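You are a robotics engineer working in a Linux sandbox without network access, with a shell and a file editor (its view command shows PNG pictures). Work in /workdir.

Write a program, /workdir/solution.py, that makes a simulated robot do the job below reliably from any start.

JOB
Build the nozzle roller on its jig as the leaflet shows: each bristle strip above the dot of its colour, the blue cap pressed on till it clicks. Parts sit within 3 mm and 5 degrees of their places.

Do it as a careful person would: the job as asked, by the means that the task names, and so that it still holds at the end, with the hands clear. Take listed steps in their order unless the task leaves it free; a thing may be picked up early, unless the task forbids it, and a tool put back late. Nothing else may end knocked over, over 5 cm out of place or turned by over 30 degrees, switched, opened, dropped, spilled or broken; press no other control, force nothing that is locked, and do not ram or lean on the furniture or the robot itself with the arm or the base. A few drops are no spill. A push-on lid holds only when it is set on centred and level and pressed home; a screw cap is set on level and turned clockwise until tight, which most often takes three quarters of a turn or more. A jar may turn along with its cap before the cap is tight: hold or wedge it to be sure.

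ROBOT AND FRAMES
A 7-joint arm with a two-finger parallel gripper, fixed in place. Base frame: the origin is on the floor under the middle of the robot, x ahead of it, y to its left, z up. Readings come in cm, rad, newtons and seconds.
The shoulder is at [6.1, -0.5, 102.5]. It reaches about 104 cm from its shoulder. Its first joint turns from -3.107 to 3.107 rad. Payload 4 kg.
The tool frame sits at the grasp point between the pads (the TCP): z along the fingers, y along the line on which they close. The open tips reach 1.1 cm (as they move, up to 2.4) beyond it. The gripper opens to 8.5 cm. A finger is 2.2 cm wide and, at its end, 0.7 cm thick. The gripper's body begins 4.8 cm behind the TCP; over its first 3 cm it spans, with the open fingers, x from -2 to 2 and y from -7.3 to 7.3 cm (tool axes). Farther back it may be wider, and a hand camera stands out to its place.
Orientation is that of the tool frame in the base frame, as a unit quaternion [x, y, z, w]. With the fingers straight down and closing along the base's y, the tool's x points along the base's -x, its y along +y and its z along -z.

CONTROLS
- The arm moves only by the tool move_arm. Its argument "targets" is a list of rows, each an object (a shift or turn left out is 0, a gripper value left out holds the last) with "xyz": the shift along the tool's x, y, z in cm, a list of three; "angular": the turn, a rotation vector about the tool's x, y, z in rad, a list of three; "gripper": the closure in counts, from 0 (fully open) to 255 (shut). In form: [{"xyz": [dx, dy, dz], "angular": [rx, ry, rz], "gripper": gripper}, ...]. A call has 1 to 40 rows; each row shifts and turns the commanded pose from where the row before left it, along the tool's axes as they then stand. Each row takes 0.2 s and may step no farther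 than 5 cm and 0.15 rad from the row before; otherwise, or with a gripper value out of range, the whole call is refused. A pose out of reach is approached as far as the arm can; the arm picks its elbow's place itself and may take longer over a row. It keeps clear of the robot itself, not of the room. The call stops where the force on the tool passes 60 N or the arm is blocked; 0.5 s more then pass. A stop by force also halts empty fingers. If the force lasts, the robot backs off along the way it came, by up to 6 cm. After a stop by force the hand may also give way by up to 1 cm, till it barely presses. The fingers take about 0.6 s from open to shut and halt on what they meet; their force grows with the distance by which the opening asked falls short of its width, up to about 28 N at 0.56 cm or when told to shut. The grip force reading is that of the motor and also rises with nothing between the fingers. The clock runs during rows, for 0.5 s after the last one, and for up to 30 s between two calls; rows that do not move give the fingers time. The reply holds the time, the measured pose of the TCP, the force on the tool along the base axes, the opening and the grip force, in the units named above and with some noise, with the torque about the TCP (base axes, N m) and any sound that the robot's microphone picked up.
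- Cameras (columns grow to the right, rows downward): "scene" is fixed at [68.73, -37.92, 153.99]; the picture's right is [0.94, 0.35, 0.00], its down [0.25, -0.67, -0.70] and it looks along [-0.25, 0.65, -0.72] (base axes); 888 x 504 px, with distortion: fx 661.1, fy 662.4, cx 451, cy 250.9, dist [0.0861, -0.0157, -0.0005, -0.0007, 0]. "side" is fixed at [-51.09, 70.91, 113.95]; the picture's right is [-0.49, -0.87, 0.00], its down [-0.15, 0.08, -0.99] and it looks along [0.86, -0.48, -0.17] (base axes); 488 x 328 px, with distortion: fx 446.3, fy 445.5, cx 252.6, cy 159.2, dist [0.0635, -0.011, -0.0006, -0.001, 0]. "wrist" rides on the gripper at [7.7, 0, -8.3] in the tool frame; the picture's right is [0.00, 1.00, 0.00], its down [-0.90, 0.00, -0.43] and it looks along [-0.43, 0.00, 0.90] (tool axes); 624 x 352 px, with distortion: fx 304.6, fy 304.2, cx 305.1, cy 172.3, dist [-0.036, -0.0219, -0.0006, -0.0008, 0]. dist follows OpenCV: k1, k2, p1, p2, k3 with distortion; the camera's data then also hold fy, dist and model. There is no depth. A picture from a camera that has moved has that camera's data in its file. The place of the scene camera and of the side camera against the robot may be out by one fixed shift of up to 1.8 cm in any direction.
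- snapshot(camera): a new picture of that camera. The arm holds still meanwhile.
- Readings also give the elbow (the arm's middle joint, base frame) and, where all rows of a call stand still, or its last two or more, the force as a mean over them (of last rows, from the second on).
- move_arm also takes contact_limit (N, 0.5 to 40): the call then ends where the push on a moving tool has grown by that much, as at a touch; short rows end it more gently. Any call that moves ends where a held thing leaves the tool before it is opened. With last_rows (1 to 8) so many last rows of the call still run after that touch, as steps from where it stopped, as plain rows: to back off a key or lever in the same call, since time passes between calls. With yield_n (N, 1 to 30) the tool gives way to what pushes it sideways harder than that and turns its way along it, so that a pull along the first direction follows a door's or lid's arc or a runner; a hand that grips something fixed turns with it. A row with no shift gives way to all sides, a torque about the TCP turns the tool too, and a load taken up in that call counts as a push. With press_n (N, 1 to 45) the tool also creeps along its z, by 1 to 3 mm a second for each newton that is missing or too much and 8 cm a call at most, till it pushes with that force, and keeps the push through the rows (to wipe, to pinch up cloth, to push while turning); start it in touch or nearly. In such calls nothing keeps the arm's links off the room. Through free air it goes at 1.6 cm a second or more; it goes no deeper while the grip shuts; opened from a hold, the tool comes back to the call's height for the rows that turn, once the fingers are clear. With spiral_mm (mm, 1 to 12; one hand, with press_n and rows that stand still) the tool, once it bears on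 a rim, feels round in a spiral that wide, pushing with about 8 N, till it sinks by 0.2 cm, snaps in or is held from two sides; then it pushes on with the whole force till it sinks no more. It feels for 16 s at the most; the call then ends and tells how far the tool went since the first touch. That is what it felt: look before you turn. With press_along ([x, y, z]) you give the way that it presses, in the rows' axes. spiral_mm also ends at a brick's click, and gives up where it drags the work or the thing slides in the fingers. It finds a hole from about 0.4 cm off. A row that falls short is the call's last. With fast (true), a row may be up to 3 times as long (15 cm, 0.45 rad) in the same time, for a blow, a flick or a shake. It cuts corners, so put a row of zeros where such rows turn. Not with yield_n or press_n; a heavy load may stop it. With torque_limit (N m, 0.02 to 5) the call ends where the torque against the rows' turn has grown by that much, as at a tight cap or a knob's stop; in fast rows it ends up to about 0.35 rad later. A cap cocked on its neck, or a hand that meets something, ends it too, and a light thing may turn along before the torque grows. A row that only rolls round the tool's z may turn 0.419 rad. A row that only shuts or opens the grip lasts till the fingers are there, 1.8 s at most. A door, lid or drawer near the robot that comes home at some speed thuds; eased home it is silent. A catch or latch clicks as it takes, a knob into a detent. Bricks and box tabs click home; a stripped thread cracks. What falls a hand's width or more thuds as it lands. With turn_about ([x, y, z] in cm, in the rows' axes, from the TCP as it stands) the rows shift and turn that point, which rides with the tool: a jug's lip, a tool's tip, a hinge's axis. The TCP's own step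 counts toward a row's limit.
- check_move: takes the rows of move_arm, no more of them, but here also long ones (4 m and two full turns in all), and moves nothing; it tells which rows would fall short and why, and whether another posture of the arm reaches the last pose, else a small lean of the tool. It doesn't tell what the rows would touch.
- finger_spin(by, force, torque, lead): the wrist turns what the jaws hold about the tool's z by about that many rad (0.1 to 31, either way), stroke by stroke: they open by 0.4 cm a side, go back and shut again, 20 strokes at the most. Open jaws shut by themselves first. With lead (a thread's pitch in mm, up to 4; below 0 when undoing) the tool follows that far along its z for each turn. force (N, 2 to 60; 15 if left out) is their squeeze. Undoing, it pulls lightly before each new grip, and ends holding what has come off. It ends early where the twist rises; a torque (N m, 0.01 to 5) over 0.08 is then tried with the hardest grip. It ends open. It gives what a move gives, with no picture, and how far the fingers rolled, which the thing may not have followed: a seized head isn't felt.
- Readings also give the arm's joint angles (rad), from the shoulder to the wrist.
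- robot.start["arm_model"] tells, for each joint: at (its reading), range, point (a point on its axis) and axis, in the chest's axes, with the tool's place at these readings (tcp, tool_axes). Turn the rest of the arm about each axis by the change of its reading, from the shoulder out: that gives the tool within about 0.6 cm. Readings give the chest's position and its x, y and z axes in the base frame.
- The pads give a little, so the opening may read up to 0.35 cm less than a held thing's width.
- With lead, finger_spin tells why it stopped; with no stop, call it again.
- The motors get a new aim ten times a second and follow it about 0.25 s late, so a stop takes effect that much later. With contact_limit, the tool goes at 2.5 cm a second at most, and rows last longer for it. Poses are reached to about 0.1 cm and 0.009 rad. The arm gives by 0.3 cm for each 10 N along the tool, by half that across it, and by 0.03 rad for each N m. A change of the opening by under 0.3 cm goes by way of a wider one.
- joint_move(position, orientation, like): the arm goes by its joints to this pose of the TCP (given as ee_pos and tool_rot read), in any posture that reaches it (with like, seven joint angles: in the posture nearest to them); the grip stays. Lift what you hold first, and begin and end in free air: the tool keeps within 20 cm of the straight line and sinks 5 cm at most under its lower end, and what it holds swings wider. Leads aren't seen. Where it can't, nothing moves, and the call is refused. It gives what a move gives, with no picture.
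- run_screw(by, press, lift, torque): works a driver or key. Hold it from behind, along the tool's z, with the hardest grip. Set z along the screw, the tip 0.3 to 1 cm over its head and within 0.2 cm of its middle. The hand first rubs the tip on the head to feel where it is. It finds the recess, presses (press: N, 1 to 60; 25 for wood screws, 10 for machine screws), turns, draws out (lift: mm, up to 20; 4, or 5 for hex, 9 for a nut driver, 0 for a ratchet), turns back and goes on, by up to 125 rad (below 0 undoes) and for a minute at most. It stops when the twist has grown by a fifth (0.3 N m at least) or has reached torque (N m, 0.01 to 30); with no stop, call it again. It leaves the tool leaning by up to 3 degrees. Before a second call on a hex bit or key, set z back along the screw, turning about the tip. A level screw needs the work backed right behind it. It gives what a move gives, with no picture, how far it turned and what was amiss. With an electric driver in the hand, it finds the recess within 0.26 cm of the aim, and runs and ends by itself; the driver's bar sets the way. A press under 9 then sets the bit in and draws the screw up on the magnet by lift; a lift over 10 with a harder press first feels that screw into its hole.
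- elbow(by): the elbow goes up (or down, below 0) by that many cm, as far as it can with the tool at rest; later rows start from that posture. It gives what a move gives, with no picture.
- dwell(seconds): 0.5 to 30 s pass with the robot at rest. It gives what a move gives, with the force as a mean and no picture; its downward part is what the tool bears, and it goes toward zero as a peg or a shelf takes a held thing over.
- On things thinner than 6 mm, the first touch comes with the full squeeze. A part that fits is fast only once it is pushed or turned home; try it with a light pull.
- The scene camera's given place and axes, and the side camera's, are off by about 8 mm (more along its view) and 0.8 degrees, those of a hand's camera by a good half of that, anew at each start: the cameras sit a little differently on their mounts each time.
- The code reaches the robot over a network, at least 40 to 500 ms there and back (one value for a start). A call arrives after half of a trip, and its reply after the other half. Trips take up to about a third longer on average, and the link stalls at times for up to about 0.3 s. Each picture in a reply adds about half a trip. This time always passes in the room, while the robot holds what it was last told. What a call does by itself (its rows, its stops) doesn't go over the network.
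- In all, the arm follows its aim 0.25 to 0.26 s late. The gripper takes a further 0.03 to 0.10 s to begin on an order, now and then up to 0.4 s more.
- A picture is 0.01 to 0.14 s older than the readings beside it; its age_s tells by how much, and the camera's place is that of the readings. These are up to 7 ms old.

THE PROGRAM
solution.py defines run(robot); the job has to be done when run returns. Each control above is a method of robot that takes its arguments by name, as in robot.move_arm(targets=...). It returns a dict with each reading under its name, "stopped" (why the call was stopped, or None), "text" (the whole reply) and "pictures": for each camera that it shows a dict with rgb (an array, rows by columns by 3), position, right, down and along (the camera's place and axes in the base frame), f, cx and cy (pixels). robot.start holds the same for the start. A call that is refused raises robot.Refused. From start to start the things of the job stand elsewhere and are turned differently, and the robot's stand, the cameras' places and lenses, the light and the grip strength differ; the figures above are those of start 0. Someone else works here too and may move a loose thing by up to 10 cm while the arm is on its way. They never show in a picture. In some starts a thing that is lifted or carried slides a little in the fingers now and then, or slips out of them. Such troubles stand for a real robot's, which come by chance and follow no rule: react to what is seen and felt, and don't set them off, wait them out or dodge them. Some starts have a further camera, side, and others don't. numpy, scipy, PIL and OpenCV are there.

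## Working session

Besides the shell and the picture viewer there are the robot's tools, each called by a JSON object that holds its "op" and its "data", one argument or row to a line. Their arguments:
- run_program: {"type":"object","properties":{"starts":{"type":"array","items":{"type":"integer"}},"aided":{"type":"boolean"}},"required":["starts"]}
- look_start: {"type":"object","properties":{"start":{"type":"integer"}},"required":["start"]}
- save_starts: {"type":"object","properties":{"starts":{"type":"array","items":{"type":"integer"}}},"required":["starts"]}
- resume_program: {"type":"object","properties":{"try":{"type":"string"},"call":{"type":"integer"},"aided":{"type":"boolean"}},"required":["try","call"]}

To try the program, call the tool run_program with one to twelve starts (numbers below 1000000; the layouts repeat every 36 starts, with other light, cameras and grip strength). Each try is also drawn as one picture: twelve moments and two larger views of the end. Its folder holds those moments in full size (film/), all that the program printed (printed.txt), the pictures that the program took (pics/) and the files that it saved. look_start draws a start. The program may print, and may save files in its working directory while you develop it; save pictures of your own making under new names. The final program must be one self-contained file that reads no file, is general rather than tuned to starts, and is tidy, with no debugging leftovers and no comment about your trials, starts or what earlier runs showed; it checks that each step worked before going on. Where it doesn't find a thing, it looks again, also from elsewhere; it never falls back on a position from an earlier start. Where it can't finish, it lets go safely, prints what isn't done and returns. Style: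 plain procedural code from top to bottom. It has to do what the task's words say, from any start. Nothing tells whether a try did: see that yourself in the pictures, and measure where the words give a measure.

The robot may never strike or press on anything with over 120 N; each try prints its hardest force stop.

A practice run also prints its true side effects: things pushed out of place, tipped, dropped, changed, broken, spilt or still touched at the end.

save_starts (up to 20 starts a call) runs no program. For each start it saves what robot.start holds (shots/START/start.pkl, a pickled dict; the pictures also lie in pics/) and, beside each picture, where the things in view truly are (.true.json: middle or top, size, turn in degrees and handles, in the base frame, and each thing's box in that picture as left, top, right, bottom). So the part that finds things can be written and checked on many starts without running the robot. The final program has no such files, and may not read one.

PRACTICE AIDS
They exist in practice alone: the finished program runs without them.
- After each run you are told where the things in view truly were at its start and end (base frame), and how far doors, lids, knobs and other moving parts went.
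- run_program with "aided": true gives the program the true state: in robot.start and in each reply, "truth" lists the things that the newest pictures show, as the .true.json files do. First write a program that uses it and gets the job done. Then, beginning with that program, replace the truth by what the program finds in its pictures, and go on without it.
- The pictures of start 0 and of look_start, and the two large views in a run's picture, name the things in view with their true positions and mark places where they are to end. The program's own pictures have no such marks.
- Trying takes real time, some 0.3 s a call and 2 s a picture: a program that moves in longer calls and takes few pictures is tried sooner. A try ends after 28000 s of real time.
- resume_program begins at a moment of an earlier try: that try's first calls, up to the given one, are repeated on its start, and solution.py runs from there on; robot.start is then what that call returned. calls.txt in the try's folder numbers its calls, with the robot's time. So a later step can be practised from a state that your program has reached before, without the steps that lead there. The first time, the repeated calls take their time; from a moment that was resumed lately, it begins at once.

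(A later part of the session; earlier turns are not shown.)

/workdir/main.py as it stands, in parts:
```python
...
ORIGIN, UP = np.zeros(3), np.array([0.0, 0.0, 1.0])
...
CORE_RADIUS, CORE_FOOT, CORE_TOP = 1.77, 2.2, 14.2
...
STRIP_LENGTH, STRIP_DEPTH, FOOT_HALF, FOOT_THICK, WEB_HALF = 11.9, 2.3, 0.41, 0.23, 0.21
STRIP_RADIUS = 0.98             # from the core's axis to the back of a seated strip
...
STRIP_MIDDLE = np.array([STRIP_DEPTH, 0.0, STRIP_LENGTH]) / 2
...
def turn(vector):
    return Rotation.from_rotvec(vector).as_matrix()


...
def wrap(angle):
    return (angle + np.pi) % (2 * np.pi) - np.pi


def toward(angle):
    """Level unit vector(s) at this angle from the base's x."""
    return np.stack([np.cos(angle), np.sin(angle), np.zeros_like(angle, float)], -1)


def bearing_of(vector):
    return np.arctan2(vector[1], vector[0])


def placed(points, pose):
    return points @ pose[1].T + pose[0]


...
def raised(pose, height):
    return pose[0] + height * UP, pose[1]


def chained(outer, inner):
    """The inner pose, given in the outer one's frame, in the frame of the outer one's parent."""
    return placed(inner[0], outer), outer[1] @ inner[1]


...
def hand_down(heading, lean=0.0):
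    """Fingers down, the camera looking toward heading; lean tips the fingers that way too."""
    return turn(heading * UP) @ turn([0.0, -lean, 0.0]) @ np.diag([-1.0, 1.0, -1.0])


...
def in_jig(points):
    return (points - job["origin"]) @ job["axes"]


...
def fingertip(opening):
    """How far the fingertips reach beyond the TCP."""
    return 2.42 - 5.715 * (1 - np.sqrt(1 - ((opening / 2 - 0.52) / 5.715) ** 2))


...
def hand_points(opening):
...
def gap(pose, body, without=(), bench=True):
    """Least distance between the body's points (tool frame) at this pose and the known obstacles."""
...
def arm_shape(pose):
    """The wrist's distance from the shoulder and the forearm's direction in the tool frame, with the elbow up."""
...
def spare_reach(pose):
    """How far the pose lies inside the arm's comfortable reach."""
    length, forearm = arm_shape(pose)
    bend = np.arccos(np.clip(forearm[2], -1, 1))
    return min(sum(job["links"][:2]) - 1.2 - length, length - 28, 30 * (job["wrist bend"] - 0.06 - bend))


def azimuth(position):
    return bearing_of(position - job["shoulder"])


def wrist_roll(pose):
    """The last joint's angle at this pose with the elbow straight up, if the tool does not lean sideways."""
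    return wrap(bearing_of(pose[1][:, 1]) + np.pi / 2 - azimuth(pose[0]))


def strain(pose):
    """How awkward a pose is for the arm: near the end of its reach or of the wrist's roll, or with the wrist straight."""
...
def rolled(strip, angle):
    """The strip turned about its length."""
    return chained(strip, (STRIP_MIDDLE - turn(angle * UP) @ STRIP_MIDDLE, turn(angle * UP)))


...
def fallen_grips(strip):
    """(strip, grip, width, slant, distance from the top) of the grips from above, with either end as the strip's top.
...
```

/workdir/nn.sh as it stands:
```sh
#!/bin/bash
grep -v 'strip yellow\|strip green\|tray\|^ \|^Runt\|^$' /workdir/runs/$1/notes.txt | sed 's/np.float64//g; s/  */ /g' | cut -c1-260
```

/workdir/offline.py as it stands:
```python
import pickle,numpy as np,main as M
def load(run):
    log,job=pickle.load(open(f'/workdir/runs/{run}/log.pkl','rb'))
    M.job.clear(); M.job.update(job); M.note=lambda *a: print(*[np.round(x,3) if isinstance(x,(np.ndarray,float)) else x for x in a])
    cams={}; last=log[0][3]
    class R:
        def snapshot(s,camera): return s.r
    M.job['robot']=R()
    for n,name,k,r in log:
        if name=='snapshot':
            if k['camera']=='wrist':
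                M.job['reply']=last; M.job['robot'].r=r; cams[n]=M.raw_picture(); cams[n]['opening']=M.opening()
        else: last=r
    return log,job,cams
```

View /workdir/runs/022_start1/film.png

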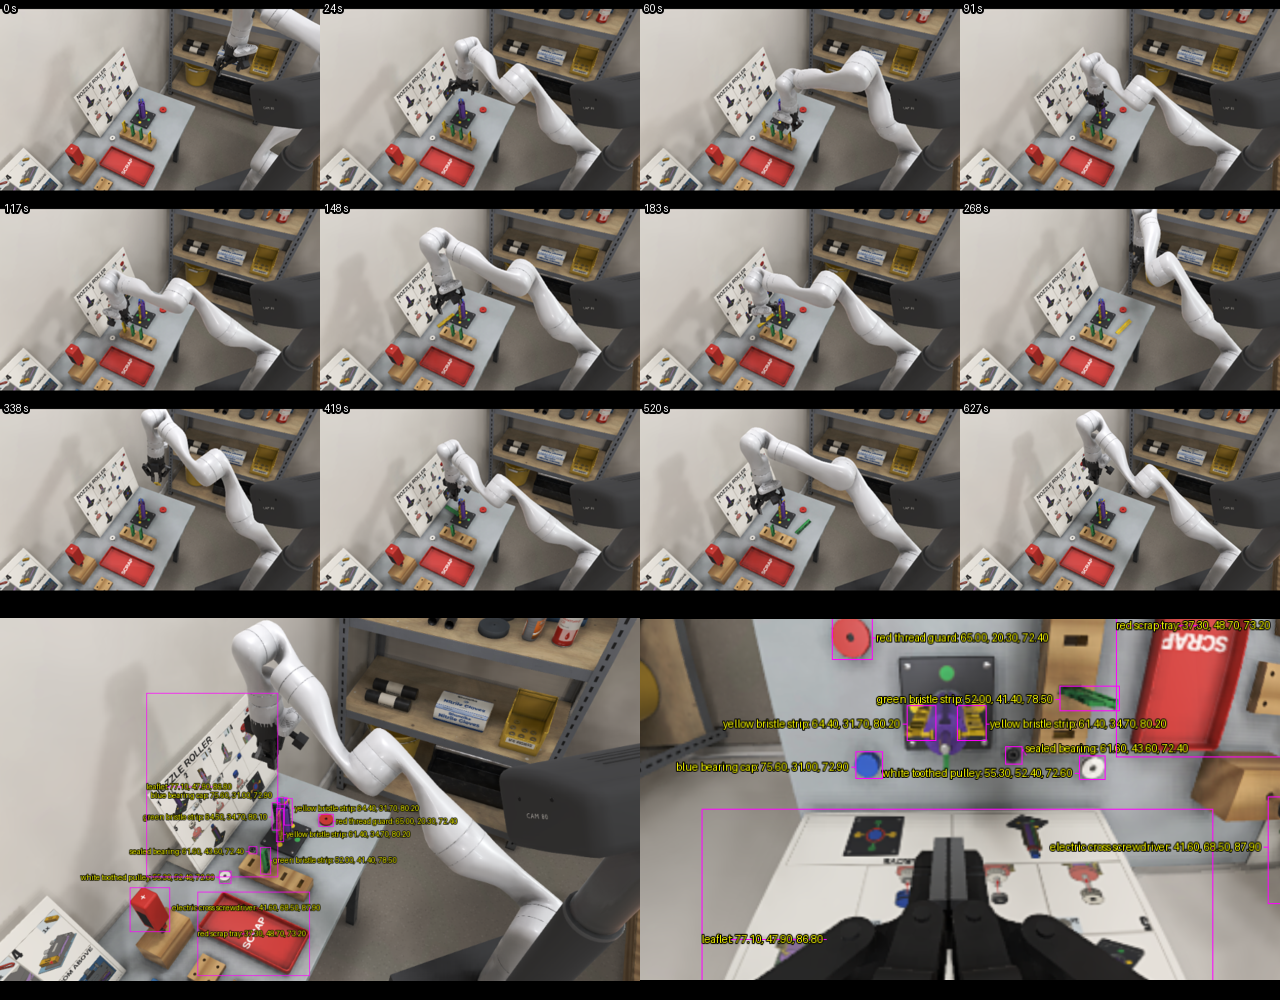

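```bash
cd /workdir && cat > u40.py <<'EOF'
from offline import *
import sys
log,job,cams=load(sys.argv[1])
from main import *
print('jig',job['origin'],'shoulder',job['shoulder'],job['links'])
for index in range(4):
    colour=job['strips'][index][0]
    direction = job["dots"][colour] + np.pi * (index % 2)
    slot = job["origin"] + STRIP_RADIUS * toward(direction) + CORE_TOP * UP, turn(direction * UP)
    print(index,colour,'dir rel azimuth',np.degrees(wrap(direction-azimuth(job['origin']))).round())
    for side,width,beyond in ((0, 2 * WEB_HALF, 0.55), (np.pi / 2, STRIP_DEPTH, 0.22), (np.pi, 2 * FOOT_HALF, 0.0), (-np.pi / 2, STRIP_DEPTH, 0.22)):
        for slant in np.radians([30,40,50]):
            axes = hand_down(side + np.pi, slant); inset=1.4
            corner = STRIP_MIDDLE - beyond * toward(side) + (STRIP_LENGTH / 2 - inset) * UP
            grip = corner + 1.1 * np.sign(np.cos(slant)) * axes[:, 0] - fingertip(width) * axes[:, 2],axes
            high, low = (chained(raised(slot, height), grip) for height in (1, -3.5))
            f=arm_shape(high)[1]
            print('  side %4.0f slant %2.0f'%(np.degrees(side),np.degrees(slant)),'gap %.1f %.1f'%(gap(low, hand_points(width + 1.2)),gap(high, hand_points(width))),'strain %.1f %.1f'%(strain(high),strain(low)),'reach %.1f'%spare_reach(high),'len %.1f'%arm_shape(high)[0],'roll %.1f'%wrist_roll(high),'twist %.1f'%wrap(bearing_of(f)-wrist_roll(high)),'bend %.2f'%np.arccos(f[2]))
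EOF
python3 u40.py 022_start12; python3 - <<'EOF'
import pickle
s=pickle.load(open('/workdir/shots/0/start.pkl','rb')) if __import__('os').path.exists('/workdir/shots/0/start.pkl') else None
print(s['arm_model'])
EOF
```

```text
jig [59.46004258 29.6486805  72.01018827] shoulder [  6.01   0.   102.5 ] [np.float64(42.07660038548742), np.float64(31.43983142448445), np.float64(30.950003231017597)]
0 yellow dir rel azimuth 106.0
  side    0 slant 30 gap 3.4 7.3 strain 0.0 0.0 reach 8.9 len 63.4 roll 1.8 twist -0.4 bend 1.38
  side    0 slant 40 gap 3.3 6.9 strain 0.0 0.0 reach 9.8 len 62.6 roll 1.8 twist -0.5 bend 1.40
  side    0 slant 50 gap 3.1 6.6 strain 0.0 0.0 reach 10.4 len 61.9 roll 1.8 twist -0.6 bend 1.44
  side   90 slant 30 gap 2.6 6.7 strain 1.2 1.2 reach 21.8 len 49.8 roll -2.9 twist 0.3 bend 0.59
  side   90 slant 40 gap 2.2 6.4 strain 1.7 2.1 reach 16.3 len 44.3 roll -2.9 twist 0.8 bend 0.34
  side   90 slant 50 gap 1.8 6.1 strain 3.2 3.6 reach 11.2 len 39.2 roll -2.9 twist 1.9 bend 0.33
  side  180 slant 30 gap 2.2 6.6 strain 0.0 0.0 reach 1.3 len 71.0 roll -1.3 twist 0.1 bend 1.85
  side  180 slant 40 gap 1.9 6.3 strain 0.9 0.0 reach 0.1 len 72.2 roll -1.3 twist 0.1 bend 1.97
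  side  180 slant 50 gap 1.7 6.0 strain 4.9 1.4 reach -3.9 len 73.3 roll -1.3 twist 0.0 bend 2.11
  side  -90 slant 30 gap 2.6 2.6 strain 12.8 11.2 reach -11.8 len 81.1 roll 0.2 twist 0.0 bend 2.38
  side  -90 slant 40 gap -1.7 -1.7 strain 16.3 14.7 reach -15.3 len 84.6 roll 0.2 twist 0.1 bend 2.49
  side  -90 slant 50 gap -5.2 -5.2 strain 19.6 18.2 reach -18.6 len 87.5 roll 0.2 twist 0.1 bend 2.60
1 yellow dir rel azimuth -74.0
  side    0 slant 30 gap 3.4 7.3 strain 1.5 0.2 reach -0.5 len 72.8 roll -1.2 twist 0.1 bend 1.98
  side    0 slant 40 gap 3.3 6.9 strain 6.4 2.1 reach -5.4 len 74.2 roll -1.2 twist -0.0 bend 2.16
  side    0 slant 50 gap 3.1 6.6 strain 7.5 6.3 reach -6.5 len 75.4 roll -1.2 twist -0.1 bend 2.20
  side   90 slant 30 gap 2.6 2.6 strain 12.5 10.9 reach -11.5 len 81.9 roll 0.3 twist 0.0 bend 2.37
  side   90 slant 40 gap -1.7 -1.7 strain 15.9 14.4 reach -14.9 len 85.4 roll 0.3 twist 0.1 bend 2.48
  side   90 slant 50 gap -5.2 -5.2 strain 19.2 17.7 reach -18.2 len 88.3 roll 0.3 twist 0.1 bend 2.59
  side  180 slant 30 gap 2.2 6.6 strain 0.0 0.0 reach 9.0 len 63.4 roll 1.8 twist -0.4 bend 1.35
  side  180 slant 40 gap 1.9 6.3 strain 0.0 0.0 reach 10.1 len 62.2 roll 1.8 twist -0.5 bend 1.36
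  side  180 slant 50 gap 1.7 6.0 strain 0.0 0.0 reach 11.0 len 61.4 roll 1.8 twist -0.7 bend 1.39
  side  -90 slant 30 gap 2.6 6.7 strain 0.9 0.9 reach 21.1 len 51.2 roll -2.8 twist 0.3 bend 0.63
  side  -90 slant 40 gap 2.2 6.4 strain 1.1 1.5 reach 17.9 len 45.9 roll -2.8 twist 0.8 bend 0.41
  side  -90 slant 50 gap 1.8 6.1 strain 2.3 2.8 reach 13.0 len 41.0 roll -2.8 twist 1.7 bend 0.39
2 green dir rel azimuth 16.0
  side    0 slant 30 gap 0.8 0.8 strain 12.5 11.0 reach -11.5 len 83.2 roll 0.3 twist 0.0 bend 2.37
  side    0 slant 40 gap -3.5 -3.5 strain 16.0 14.5 reach -15.0 len 86.7 roll 0.3 twist 0.1 bend 2.48
  side    0 slant 50 gap -7.0 -7.0 strain 19.4 17.9 reach -18.4 len 89.6 roll 0.3 twist 0.1 bend 2.59
  side   90 slant 30 gap 2.6 6.7 strain 0.0 0.0 reach 7.0 len 65.3 roll 1.8 twist -0.3 bend 1.41
  side   90 slant 40 gap 2.2 6.4 strain 0.0 0.0 reach 7.9 len 64.4 roll 1.8 twist -0.5 bend 1.42
  side   90 slant 50 gap 1.8 6.1 strain 0.0 0.0 reach 8.7 len 63.6 roll 1.8 twist -0.6 bend 1.45
  side  180 slant 30 gap 2.2 6.6 strain 1.1 1.1 reach 20.3 len 52.0 roll -2.9 twist 0.3 bend 0.63
  side  180 slant 40 gap 1.9 6.3 strain 1.5 1.8 reach 18.6 len 46.6 roll -2.9 twist 0.8 bend 0.38
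  side  180 slant 50 gap 1.7 6.0 strain 2.8 3.3 reach 13.6 len 41.6 roll -2.9 twist 1.8 bend 0.34
  side  -90 slant 30 gap 2.6 6.7 strain 4.6 1.0 reach -3.6 len 73.7 roll -1.3 twist -0.0 bend 2.10
  side  -90 slant 40 gap 2.2 6.4 strain 5.7 4.3 reach -4.7 len 74.9 roll -1.3 twist -0.0 bend 2.14
  side  -90 slant 50 gap 1.8 6.1 strain 6.6 5.5 reach -5.6 len 76.1 roll -1.3 twist -0.1 bend 2.17
3 green dir rel azimuth -164.0
  side    0 slant 30 gap 3.4 7.3 strain 1.0 1.0 reach 21.0 len 49.0 roll -2.8 twist 0.4 bend 0.59
  side    0 slant 40 gap 3.3 6.9 strain 1.4 1.9 reach 15.6 len 43.6 roll -2.8 twist 0.9 bend 0.37
  side    0 slant 50 gap 3.1 6.6 strain 2.7 3.1 reach 10.6 len 38.6 roll -2.8 twist 1.9 bend 0.38
  side   90 slant 30 gap 2.6 6.7 strain 0.0 0.0 reach 2.1 len 70.2 roll -1.3 twist 0.2 bend 1.82
  side   90 slant 40 gap 2.2 6.4 strain 0.2 0.0 reach 0.8 len 71.5 roll -1.3 twist 0.2 bend 1.95
  side   90 slant 50 gap 1.8 6.1 strain 4.0 1.1 reach -3.0 len 72.7 roll -1.2 twist 0.1 bend 2.08
  side  180 slant 30 gap 2.2 4.5 strain 12.9 11.2 reach -11.9 len 79.7 roll 0.3 twist 0.0 bend 2.38
  side  180 slant 40 gap 0.2 0.2 strain 16.2 14.7 reach -15.2 len 83.2 roll 0.3 twist 0.1 bend 2.49
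  side  180 slant 50 gap -3.3 -3.3 strain 19.5 18.0 reach -18.5 len 86.1 roll 0.3 twist 0.1 bend 2.60
  side  -90 slant 30 gap 2.6 6.7 strain 0.0 0.0 reach 10.9 len 61.4 roll 1.8 twist -0.4 bend 1.32
  side  -90 slant 40 gap 2.2 6.4 strain 0.0 0.0 reach 12.0 len 60.4 roll 1.8 twist -0.6 bend 1.34
  side  -90 slant 50 gap 1.8 6.1 strain 0.0 0.0 reach 12.7 len 59.6 roll 1.8 twist -0.7 bend 1.39
{'at': [0.24068, 0.22811, 0.64996, 1.44409, -0.13788, 1.51547, -2.73703], 'range': [[-3.05433, 3.05433], [-2.19911, 2.19911], [-3.05433, 3.05433], [0.03491, 2.53073], [-3.05433, 3.05433], [-2.04204, 2.04204], [-3.05433, 3.05433]], 'point': [[6.0, 0.0, -12.84], [6.13, -0.52, 0.0], [10.9, -0.01, 20.49], [15.76, 1.71, 40.9], [35.14, -5.9, 39.66], [44.87, -10.04, 39.07], [44.88, -10.02, 22.32]], 'axis': [[0.0, 0.0, 1.0], [-0.2383, 0.9712, 0.0], [-0.2195, -0.0539, -0.9741], [0.3828, 0.9136, -0.1368], [-0.9179, 0.3929, 0.0555], [0.3935, 0.9193, 0.0004], [0.0, -0.0004, 1.0]], 'slides': [False, False, False, False, False, False, False], 'tcp': [44.88, -10.01, 8.12], 'tool_axes': [[-1.0, -0.0001, 0.0], [-0.0001, 1.0, 0.0004], [0.0, 0.0004, -1.0]]}
```

```bash
cd /workdir && for s in 8 10 13 18; do echo == $s; ./nn.sh 020_start$s | grep -i 'take\|stop\|heard\|!' | cut -c1-170 | head -8; done; grep -l 'left the\|leaves\|slip' runs/0[01]*/notes.txt; cat u37.py
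```

```text
== 8
[27 56s] take 0 yellow [0. 0. 0.] [(17.9), (19.8), (7.8), (12.0)]
[37 78s] STOP stopped in row 26: the held thing left the tool [-3.2 6.6 28.8]
[37 78s] HEARD thud
[43 97s] ! strip lost
[43 97s] take 0 yellow [0. 0. 0.] [(17.9), (19.8), (7.8), (12.0)]
[52 117s] take 0 yellow [0. 0. 0.] [(17.9), (19.8), (7.8), (12.0)]
[61 130s] take 0 yellow [0. 0. 0.] [(17.9), (19.8), (7.8), (12.0)]
[73 148s] ! stopped a yellow strip could not be fitted
== 10
[30 63s] take 0 yellow [0. 0. 0.] [(19.0), (17.3), (1.8), (5.6)]
[53 113s] take 1 yellow [ 0. -0.105 0. ] [(4.5), (3.1), (1.1), (4.9)]
[62 130s] HEARD thud
[68 146s] ! strip lost
[68 146s] take 1 yellow [ 0. -0.105 0. ] [(4.5), (3.1), (1.1), (4.9)]
[71 151s] take 1 yellow [ 0. -0.105 0. ] [(4.5), (3.1), (1.1), (4.9)]
[74 154s] take 1 yellow [ 0. -0.105 0. ] [(4.5), (3.1), (1.1), (4.9)]
[86 171s] ! stopped a yellow strip could not be fitted
== 13
[27 47s] take 0 yellow [0. 0. 0.] [(20.6), (21.9), (6.3), (10.4)]
[36 66s] STOP stopped in row 24: the held thing left the tool [-4.7 7.8 29.1]
[36 66s] HEARD thud
[42 84s] ! strip lost
[42 84s] take 0 yellow [0. 0. 0.] [(20.6), (21.9), (6.3), (10.4)]
[45 92s] take 0 yellow [0. 0. 0.] [(20.6), (21.9), (6.3), (10.4)]
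[48 95s] take 0 yellow [0. 0. 0.] [(20.6), (21.9), (6.3), (10.4)]
[60 110s] ! stopped a yellow strip could not be fitted
== 18
[27 52s] take 0 yellow [0. 0. 0.] [(19.7), (21.6), (5.8), (10.0)]
[37 73s] STOP stopped in row 28: the held thing left the tool [-2.2 6.1 29. ]
[37 73s] HEARD thud
[43 91s] ! strip lost
[43 91s] take 0 yellow [0. 0. 0.] [(19.7), (21.6), (5.8), (10.0)]
[46 100s] take 0 yellow [0. 0. 0.] [(19.7), (21.6), (5.8), (10.0)]
[49 103s] take 0 yellow [0. 0. 0.] [(19.7), (21.6), (5.8), (10.0)]
[61 120s] ! stopped a yellow strip could not be fitted
runs/015_start7/notes.txt
from offline import *
import sys, glob, time
data=pickle.load(open('v/fallen.pkl','rb')); i=0
for d in sorted(glob.glob('runs/021*')):
    log,job,cams=load(d[5:]); M.job['dice']=np.random.default_rng(0)
    for colour,n,k,s,s2,blocks in job.get('fallen',[]):
        M.job['blocks']=blocks; p=M.raised(data[i][2],-0.1); i+=1
        askew = M.wrap(4 * M.bearing_of(p[1][2])) / 4 * (abs(p[1][2, 2]) < 0.8); out=[]
        for j in (0,1):
            direction=job['dots'][colour]+np.pi*j
            slot = job["origin"] + 0.98 * M.toward(direction) + 14.2 * M.UP, M.turn(direction * M.UP)
            t=time.time(); cost,plan=M.plan_fallen(M.rolled(p,askew),slot); t=time.time()-t
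            out.append(f'{cost:.1f} '+(f'w{plan[2]} sp{plan[3]} {plan[4]} z{(M.chained(plan[0],plan[1])[1][:,2]@job["axes"]).round(1)} {t:.1f}s' if plan else ''))
        print(d[5:],colour,f'{askew:.2f}',out)
```

```bash
cd /workdir && python3 - <<'EOF'
import json,glob
seen={}
for f in glob.glob('shots/*/pics/*scene.true.json'):
    j=json.load(open(f))
    items=j if isinstance(j,list) else j.get('things',j)
    for it in items:
        seen.setdefault(it.get('name'),it)
for k,v in seen.items(): print(k,{a:b for a,b in v.items() if a not in('name','box')})
EOF
grep -h tray runs/02[02]*/notes.txt | cut -c1-80; cat truth.py | head -30
```

```text
yellow bristle strip {'centre': [48.4, 30.8, 78.5], 'size': [2.3, 0.9, 11.9], 'yaw': -45.0, 'tilt': 0, 'foot_top_z': [72.6, 84.5]}
green bristle strip {'centre': [55.5, 37.8, 78.5], 'size': [2.3, 0.9, 11.9], 'yaw': -45.0, 'tilt': 0, 'foot_top_z': [72.6, 84.5]}
red thread guard {'centre': [68.7, 18.3, 72.4], 'size': [4.2, 4.0, 0.9], 'yaw': 108.0, 'tilt': 0, 'foot_top_z': [72.0, 72.9]}
white toothed pulley {'centre': [65.3, 9.3, 72.6], 'size': [2.9, 2.8, 1.2], 'yaw': 114.0, 'tilt': 0, 'foot_top_z': [72.0, 73.2]}
sealed bearing {'centre': [55.2, 22.3, 72.4], 'size': [2.2, 2.1, 0.8], 'yaw': 24.0, 'tilt': 0, 'foot_top_z': [72.0, 72.8]}
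blue bearing cap {'centre': [56.5, 28.9, 72.9], 'size': [3.1, 3.1, 1.8], 'yaw': 13.0, 'tilt': 0, 'foot_top_z': [72.0, 73.8]}
red belt {'centre': [26.1, 49.4, 74.1], 'size': [0.9, 8.8, 3.1], 'yaw': -45.0, 'tilt': 2, 'foot_top_z': [72.3, 75.8]}
electric cross screwdriver {'centre': [45.2, 65.0, 87.9], 'size': [4.2, 4.2, 13.4], 'yaw': -45.0, 'tilt': 0, 'foot_top_z': [81.2, 94.6]}
red scrap tray {'centre': [40.9, 45.1, 73.2], 'size': [11.0, 25.5, 2.4], 'yaw': -45.0, 'tilt': 0, 'foot_top_z': [72.0, 74.4]}
cross head screw {'centre': [28.1, 62.9, 78.1], 'size': [1.1, 1.1, 1.3], 'yaw': -45.0, 'tilt': 0, 'foot_top_z': [77.5, 78.8]}
way bar (green end pushed in: it drives in; red: o {'centre': [42.0, 47.6, 82.8], 'moves': 'slides', 'axis': [-0.71, -0.71, 0.01], 'now': -0.5, 'shut_open': [-0.5, 0.5]}
grey sole plate {'centre': [17.5, 51.1, 78.6], 'size': [21.0, 13.6, 2.2], 'yaw': -45.0, 'tilt': 0, 'foot_top_z': [77.5, 79.7]}
purple roller {'centre': [7.1, 42.7, 74.3], 'size': [22.0, 3.7, 3.7], 'yaw': -45.0, 'tilt': 0, 'foot_top_z': [72.4, 76.1]}
leaflet {'centre': [67.8, 38.4, 86.8], 'size': [42.0, 11.5, 29.6], 'yaw': -42.0, 'tilt': 0, 'foot_top_z': [72.0, 101.6]}
electric cross screwdriver shaft {'centre': [38.1, 50.8, 77.5], 'moves': 'turns', 'axis': [0.01, 0.01, 1.0], 'pivot': [38.0, 50.8, 72.6], 'now': 0.0, 'shut_open': [0.0, 360.0]}
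[30 63s] tray [-17.   23.5] [ 5.5 34. ]
[27 50s] tray [-19.5  23.5] [ 5. 34.]
[27 47s] tray [-19.5  23.5] [ 5. 34.]
[27 51s] tray [-19.5  23. ] [ 5. 34.]
[27 56s] tray [-14.5  23.5] [ 5. 34.]
[27 52s] tray [-19.5  23.5] [ 5. 34.]
[30 58s] tray [-16.   23.5] [ 5. 34.]
[27 52s] tray [-19.5  23.5] [ 5. 34.]
[27 54s] tray [-19.5  23.5] [ 5. 34.]
[27 56s] tray [-19.5  23.5] [ 5. 34.]
[27 49s] tray [-19.5  23. ] [ 5. 34.]
[27 49s] tray [-19.5  23.5] [ 5. 34.]
[28 52s] tray [-19.5  23. ] [ 5. 34.]
[27 52s] tray [-19.5  23. ] [ 5. 34.]
import json,glob,numpy as np,pickle
def things(n):
    d={}
    for f in glob.glob(f'/workdir/shots/{n%36}/pics/*.true.json'):
        for t in json.load(open(f))['things']:
            d[(t['name'],tuple(t['centre']))]=t
    return list(d.values())
def layout(n):
    T=things(n); S=[t for t in T if 'bristle' in t['name']]
    Y=[np.array(t['centre']) for t in S if 'yellow' in t['name']]
    ang=np.radians(S[0]['yaw']+90); R=np.array([[np.cos(ang),-np.sin(ang),0],[np.sin(ang),np.cos(ang),0],[0,0,1]])
    if len(S)<4: print('only',len(S),n)
    mid=np.mean([t['centre'] for t in S],0); o=mid-R@[-4.5,13.5,0]; o[2]=72
    parts={k:np.array(t['centre']) for t in T for k,w in(('guard','guard'),('pulley','toothed'),('bearing','sealed'),('cap','bearing cap')) if w in t['name']}
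    L=[t for t in T if t['name']=='leaflet']
    return o,R,parts,(L[0] if L else None)
if __name__=='__main__':
    for n in range(36):
        o,R,p,L=layout(n)
        print(n,o[:2].round(1),round(np.degrees(np.arctan2(R[1,0],R[0,0]))),{k[0]:tuple(((v-o)@R)[:2].round().astype(int).tolist()) for k,v in p.items()},None if L is None else (((L['centre']-o)@R)[:2].round(1),round(L['yaw']+90-np.degrees(np.arctan2(R[1,0],R[0,0])))))
```

View /workdir/runs/022_start3/film.png

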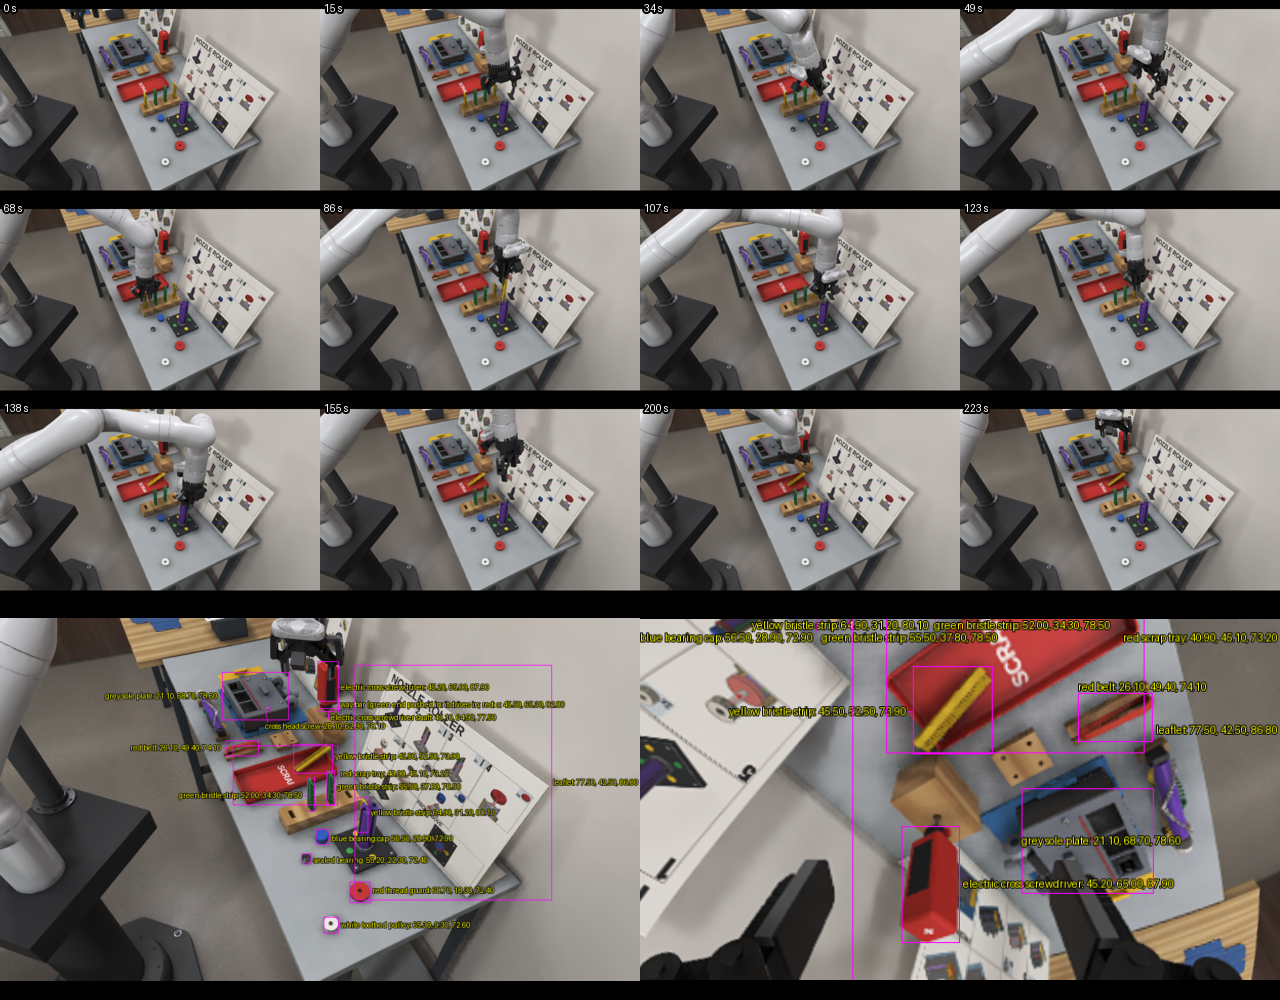

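```bash
cd /workdir && cat > u41.py <<'EOF'
from offline import *
import sys, glob, time
from main import *
data=pickle.load(open('v/fallen.pkl','rb')); i=0
for d in sorted(glob.glob('runs/021*')):
    log,jb,cams=load(d[5:]); M.job['dice']=np.random.default_rng(0)
    for colour,n,k,s,s2,blocks in jb.get('fallen',[]):
        M.job['blocks']=blocks; p=M.raised(data[i][2],-0.1); i+=1
        if 'start10' not in d or colour!='yellow': continue
        askew = M.wrap(4 * M.bearing_of(p[1][2])) / 4
        print(in_jig(placed(STRIP_MIDDLE,p)),p[1][:,2]@M.job['axes'],askew,{k:(v['middle'].round(1)) for k,v in blocks.items()})
        for a in (askew,askew/2,0):
          res=[]
          for end, grip, width, slant, inset in fallen_grips(rolled(p,a)):
            pose=chained(end,grip); body=hand_points(width+0.6)
            g={nm:min(gap(raised(pose,h),body,set(blocks)-{nm},bench=False) for h in (0.3,2,5)) for nm in blocks}
            w=min(g,key=g.get); res.append((g[w],w,width,np.degrees(slant).round(),inset,strain(pose),in_jig(pose[0]).round(1),(pose[1][:,2]@M.job['axes']).round(1)))
          print(a)
          for r in sorted(res,key=lambda r:-r[0])[:6]: print('  ',r)
EOF
python3 u41.py | sed 's/np.float64//g'
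```

```text
[-3.34100248 10.31468404  3.83366179] [ 0.28542695 -0.7499819  -0.59670646] -0.594576888721376 {'core': array([0., 0., 0.]), 'plate': array([0., 0., 0.]), 'shaft': array([0., 0., 0.]), 'leaflet': array([16.3,  8. ,  0. ]), 'wall': array([53.3,  8. ,  0. ]), 'rack': array([-4.5, 13.7,  0. ]), 'strip 1': array([ 3. , 13.7,  0. ]), 'strip 2': array([-7. , 13.7,  0. ]), 'strip 3': array([-2. , 13.7,  0. ]), 'beyond': array([ 0., 66.,  0.]), 'tray': array([-5.8, 28.8,  0. ]), 'guard': array([-17.9,   1.3,   0. ]), 'pulley': array([-18.8,  18.7,   0. ]), 'bearing': array([-7. , -7.9,  0. ]), 'cap': array([-14.1,  -8.8,   0. ])}
-0.594576888721376
   ((-0.23949756037430614), 'core', 2.3, (105.0), (7.4), (0.0), array([-3.1,  9.7,  6.3]), array([-0.1,  0.3, -0.9]))
   ((-0.33829819353455814), 'strip 3', 2.3, (50.0), (4.4), (0.0), array([-3.5, 10.7,  7. ]), array([ 0. , -0.1, -1. ]))
   ((-0.4035444572446407), 'strip 1', 2.3, (50.0), (5.9), (0.0), array([-3.1,  9.6,  6.1]), array([ 0. , -0.1, -1. ]))
   ((-0.40871399619337534), 'strip 1', 2.3, (60.0), (4.4), (0.0), array([-3.3, 10.3,  6.8]), array([-0. ,  0.1, -1. ]))
   ((-0.45882331248582764), 'strip 3', 2.3, (60.0), (2.9), (0.0), array([-3.8, 11.4,  7.7]), array([-0. ,  0.1, -1. ]))
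   ((-0.46220481696317894), 'strip 3', 2.3, (50.0), (1.4), (0.0), array([-4.3, 13. ,  8.8]), array([ 0. , -0.1, -1. ]))
-0.297288444360688
   ((0.4663922643721513), 'strip 3', 2.3, (50.0), (5.9), (0.0), array([-3.7,  9.4,  6.1]), array([ 0.2,  0. , -1. ]))
   ((0.2888205957410275), 'core', 2.3, (60.0), (4.4), (0.0), array([-4. , 10.1,  6.7]), array([ 0.2,  0.2, -1. ]))
   ((0.25184984891316464), 'core', 2.3, (105.0), (7.4), (0.0), array([-3.8,  9.6,  6.3]), array([ 0.1,  0.4, -0.9]))
   ((0.10998730984089522), 'core', 2.3, (60.0), (5.9), (0.0), array([-3.6,  9. ,  5.8]), array([ 0.2,  0.2, -1. ]))
   ((-0.06817499756703604), 'core', 2.3, (60.0), (7.4), (0.0), array([-3.2,  7.9,  4.9]), array([ 0.2,  0.2, -1. ]))
   ((-0.28737458780622527), 'core', 2.3, (75.0), (4.4), (0.0), array([-3.8,  9.6,  6.3]), array([ 0.1,  0.4, -0.9]))
0
   ((1.2566452274291264), 'strip 2', 2.3, (60.0), (7.4), (0.4508877876653325), array([-3.8,  7.8,  4.7]), array([ 0.4,  0.2, -0.9]))
   ((0.4540494126643626), 'rack', 2.3, (105.0), (5.9), (1.71770229130474), array([-4. ,  8.4,  5.1]), array([ 0.4,  0.4, -0.8]))
   ((0.37905122234871946), 'rack', 2.3, (75.0), (5.9), (0.18823034157720864), array([-4.1,  8.5,  5.2]), array([ 0.4,  0.4, -0.8]))
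   ((0.3688412347235559), 'rack', 2.3, (60.0), (5.9), (0.4926302069911127), array([-4.3,  8.9,  5.6]), array([ 0.4,  0.2, -0.9]))
   ((0.3616801322635528), 'rack', 2.3, (50.0), (5.9), (1.5513194119380869), array([-4.4,  9.3,  5.8]), array([ 0.4,  0. , -0.9]))
   ((0.22432212152610864), 'rack', 2.3, (60.0), (4.4), (0.5241529623690355), array([-4.7, 10.1,  6.5]), array([ 0.4,  0.2, -0.9]))
```

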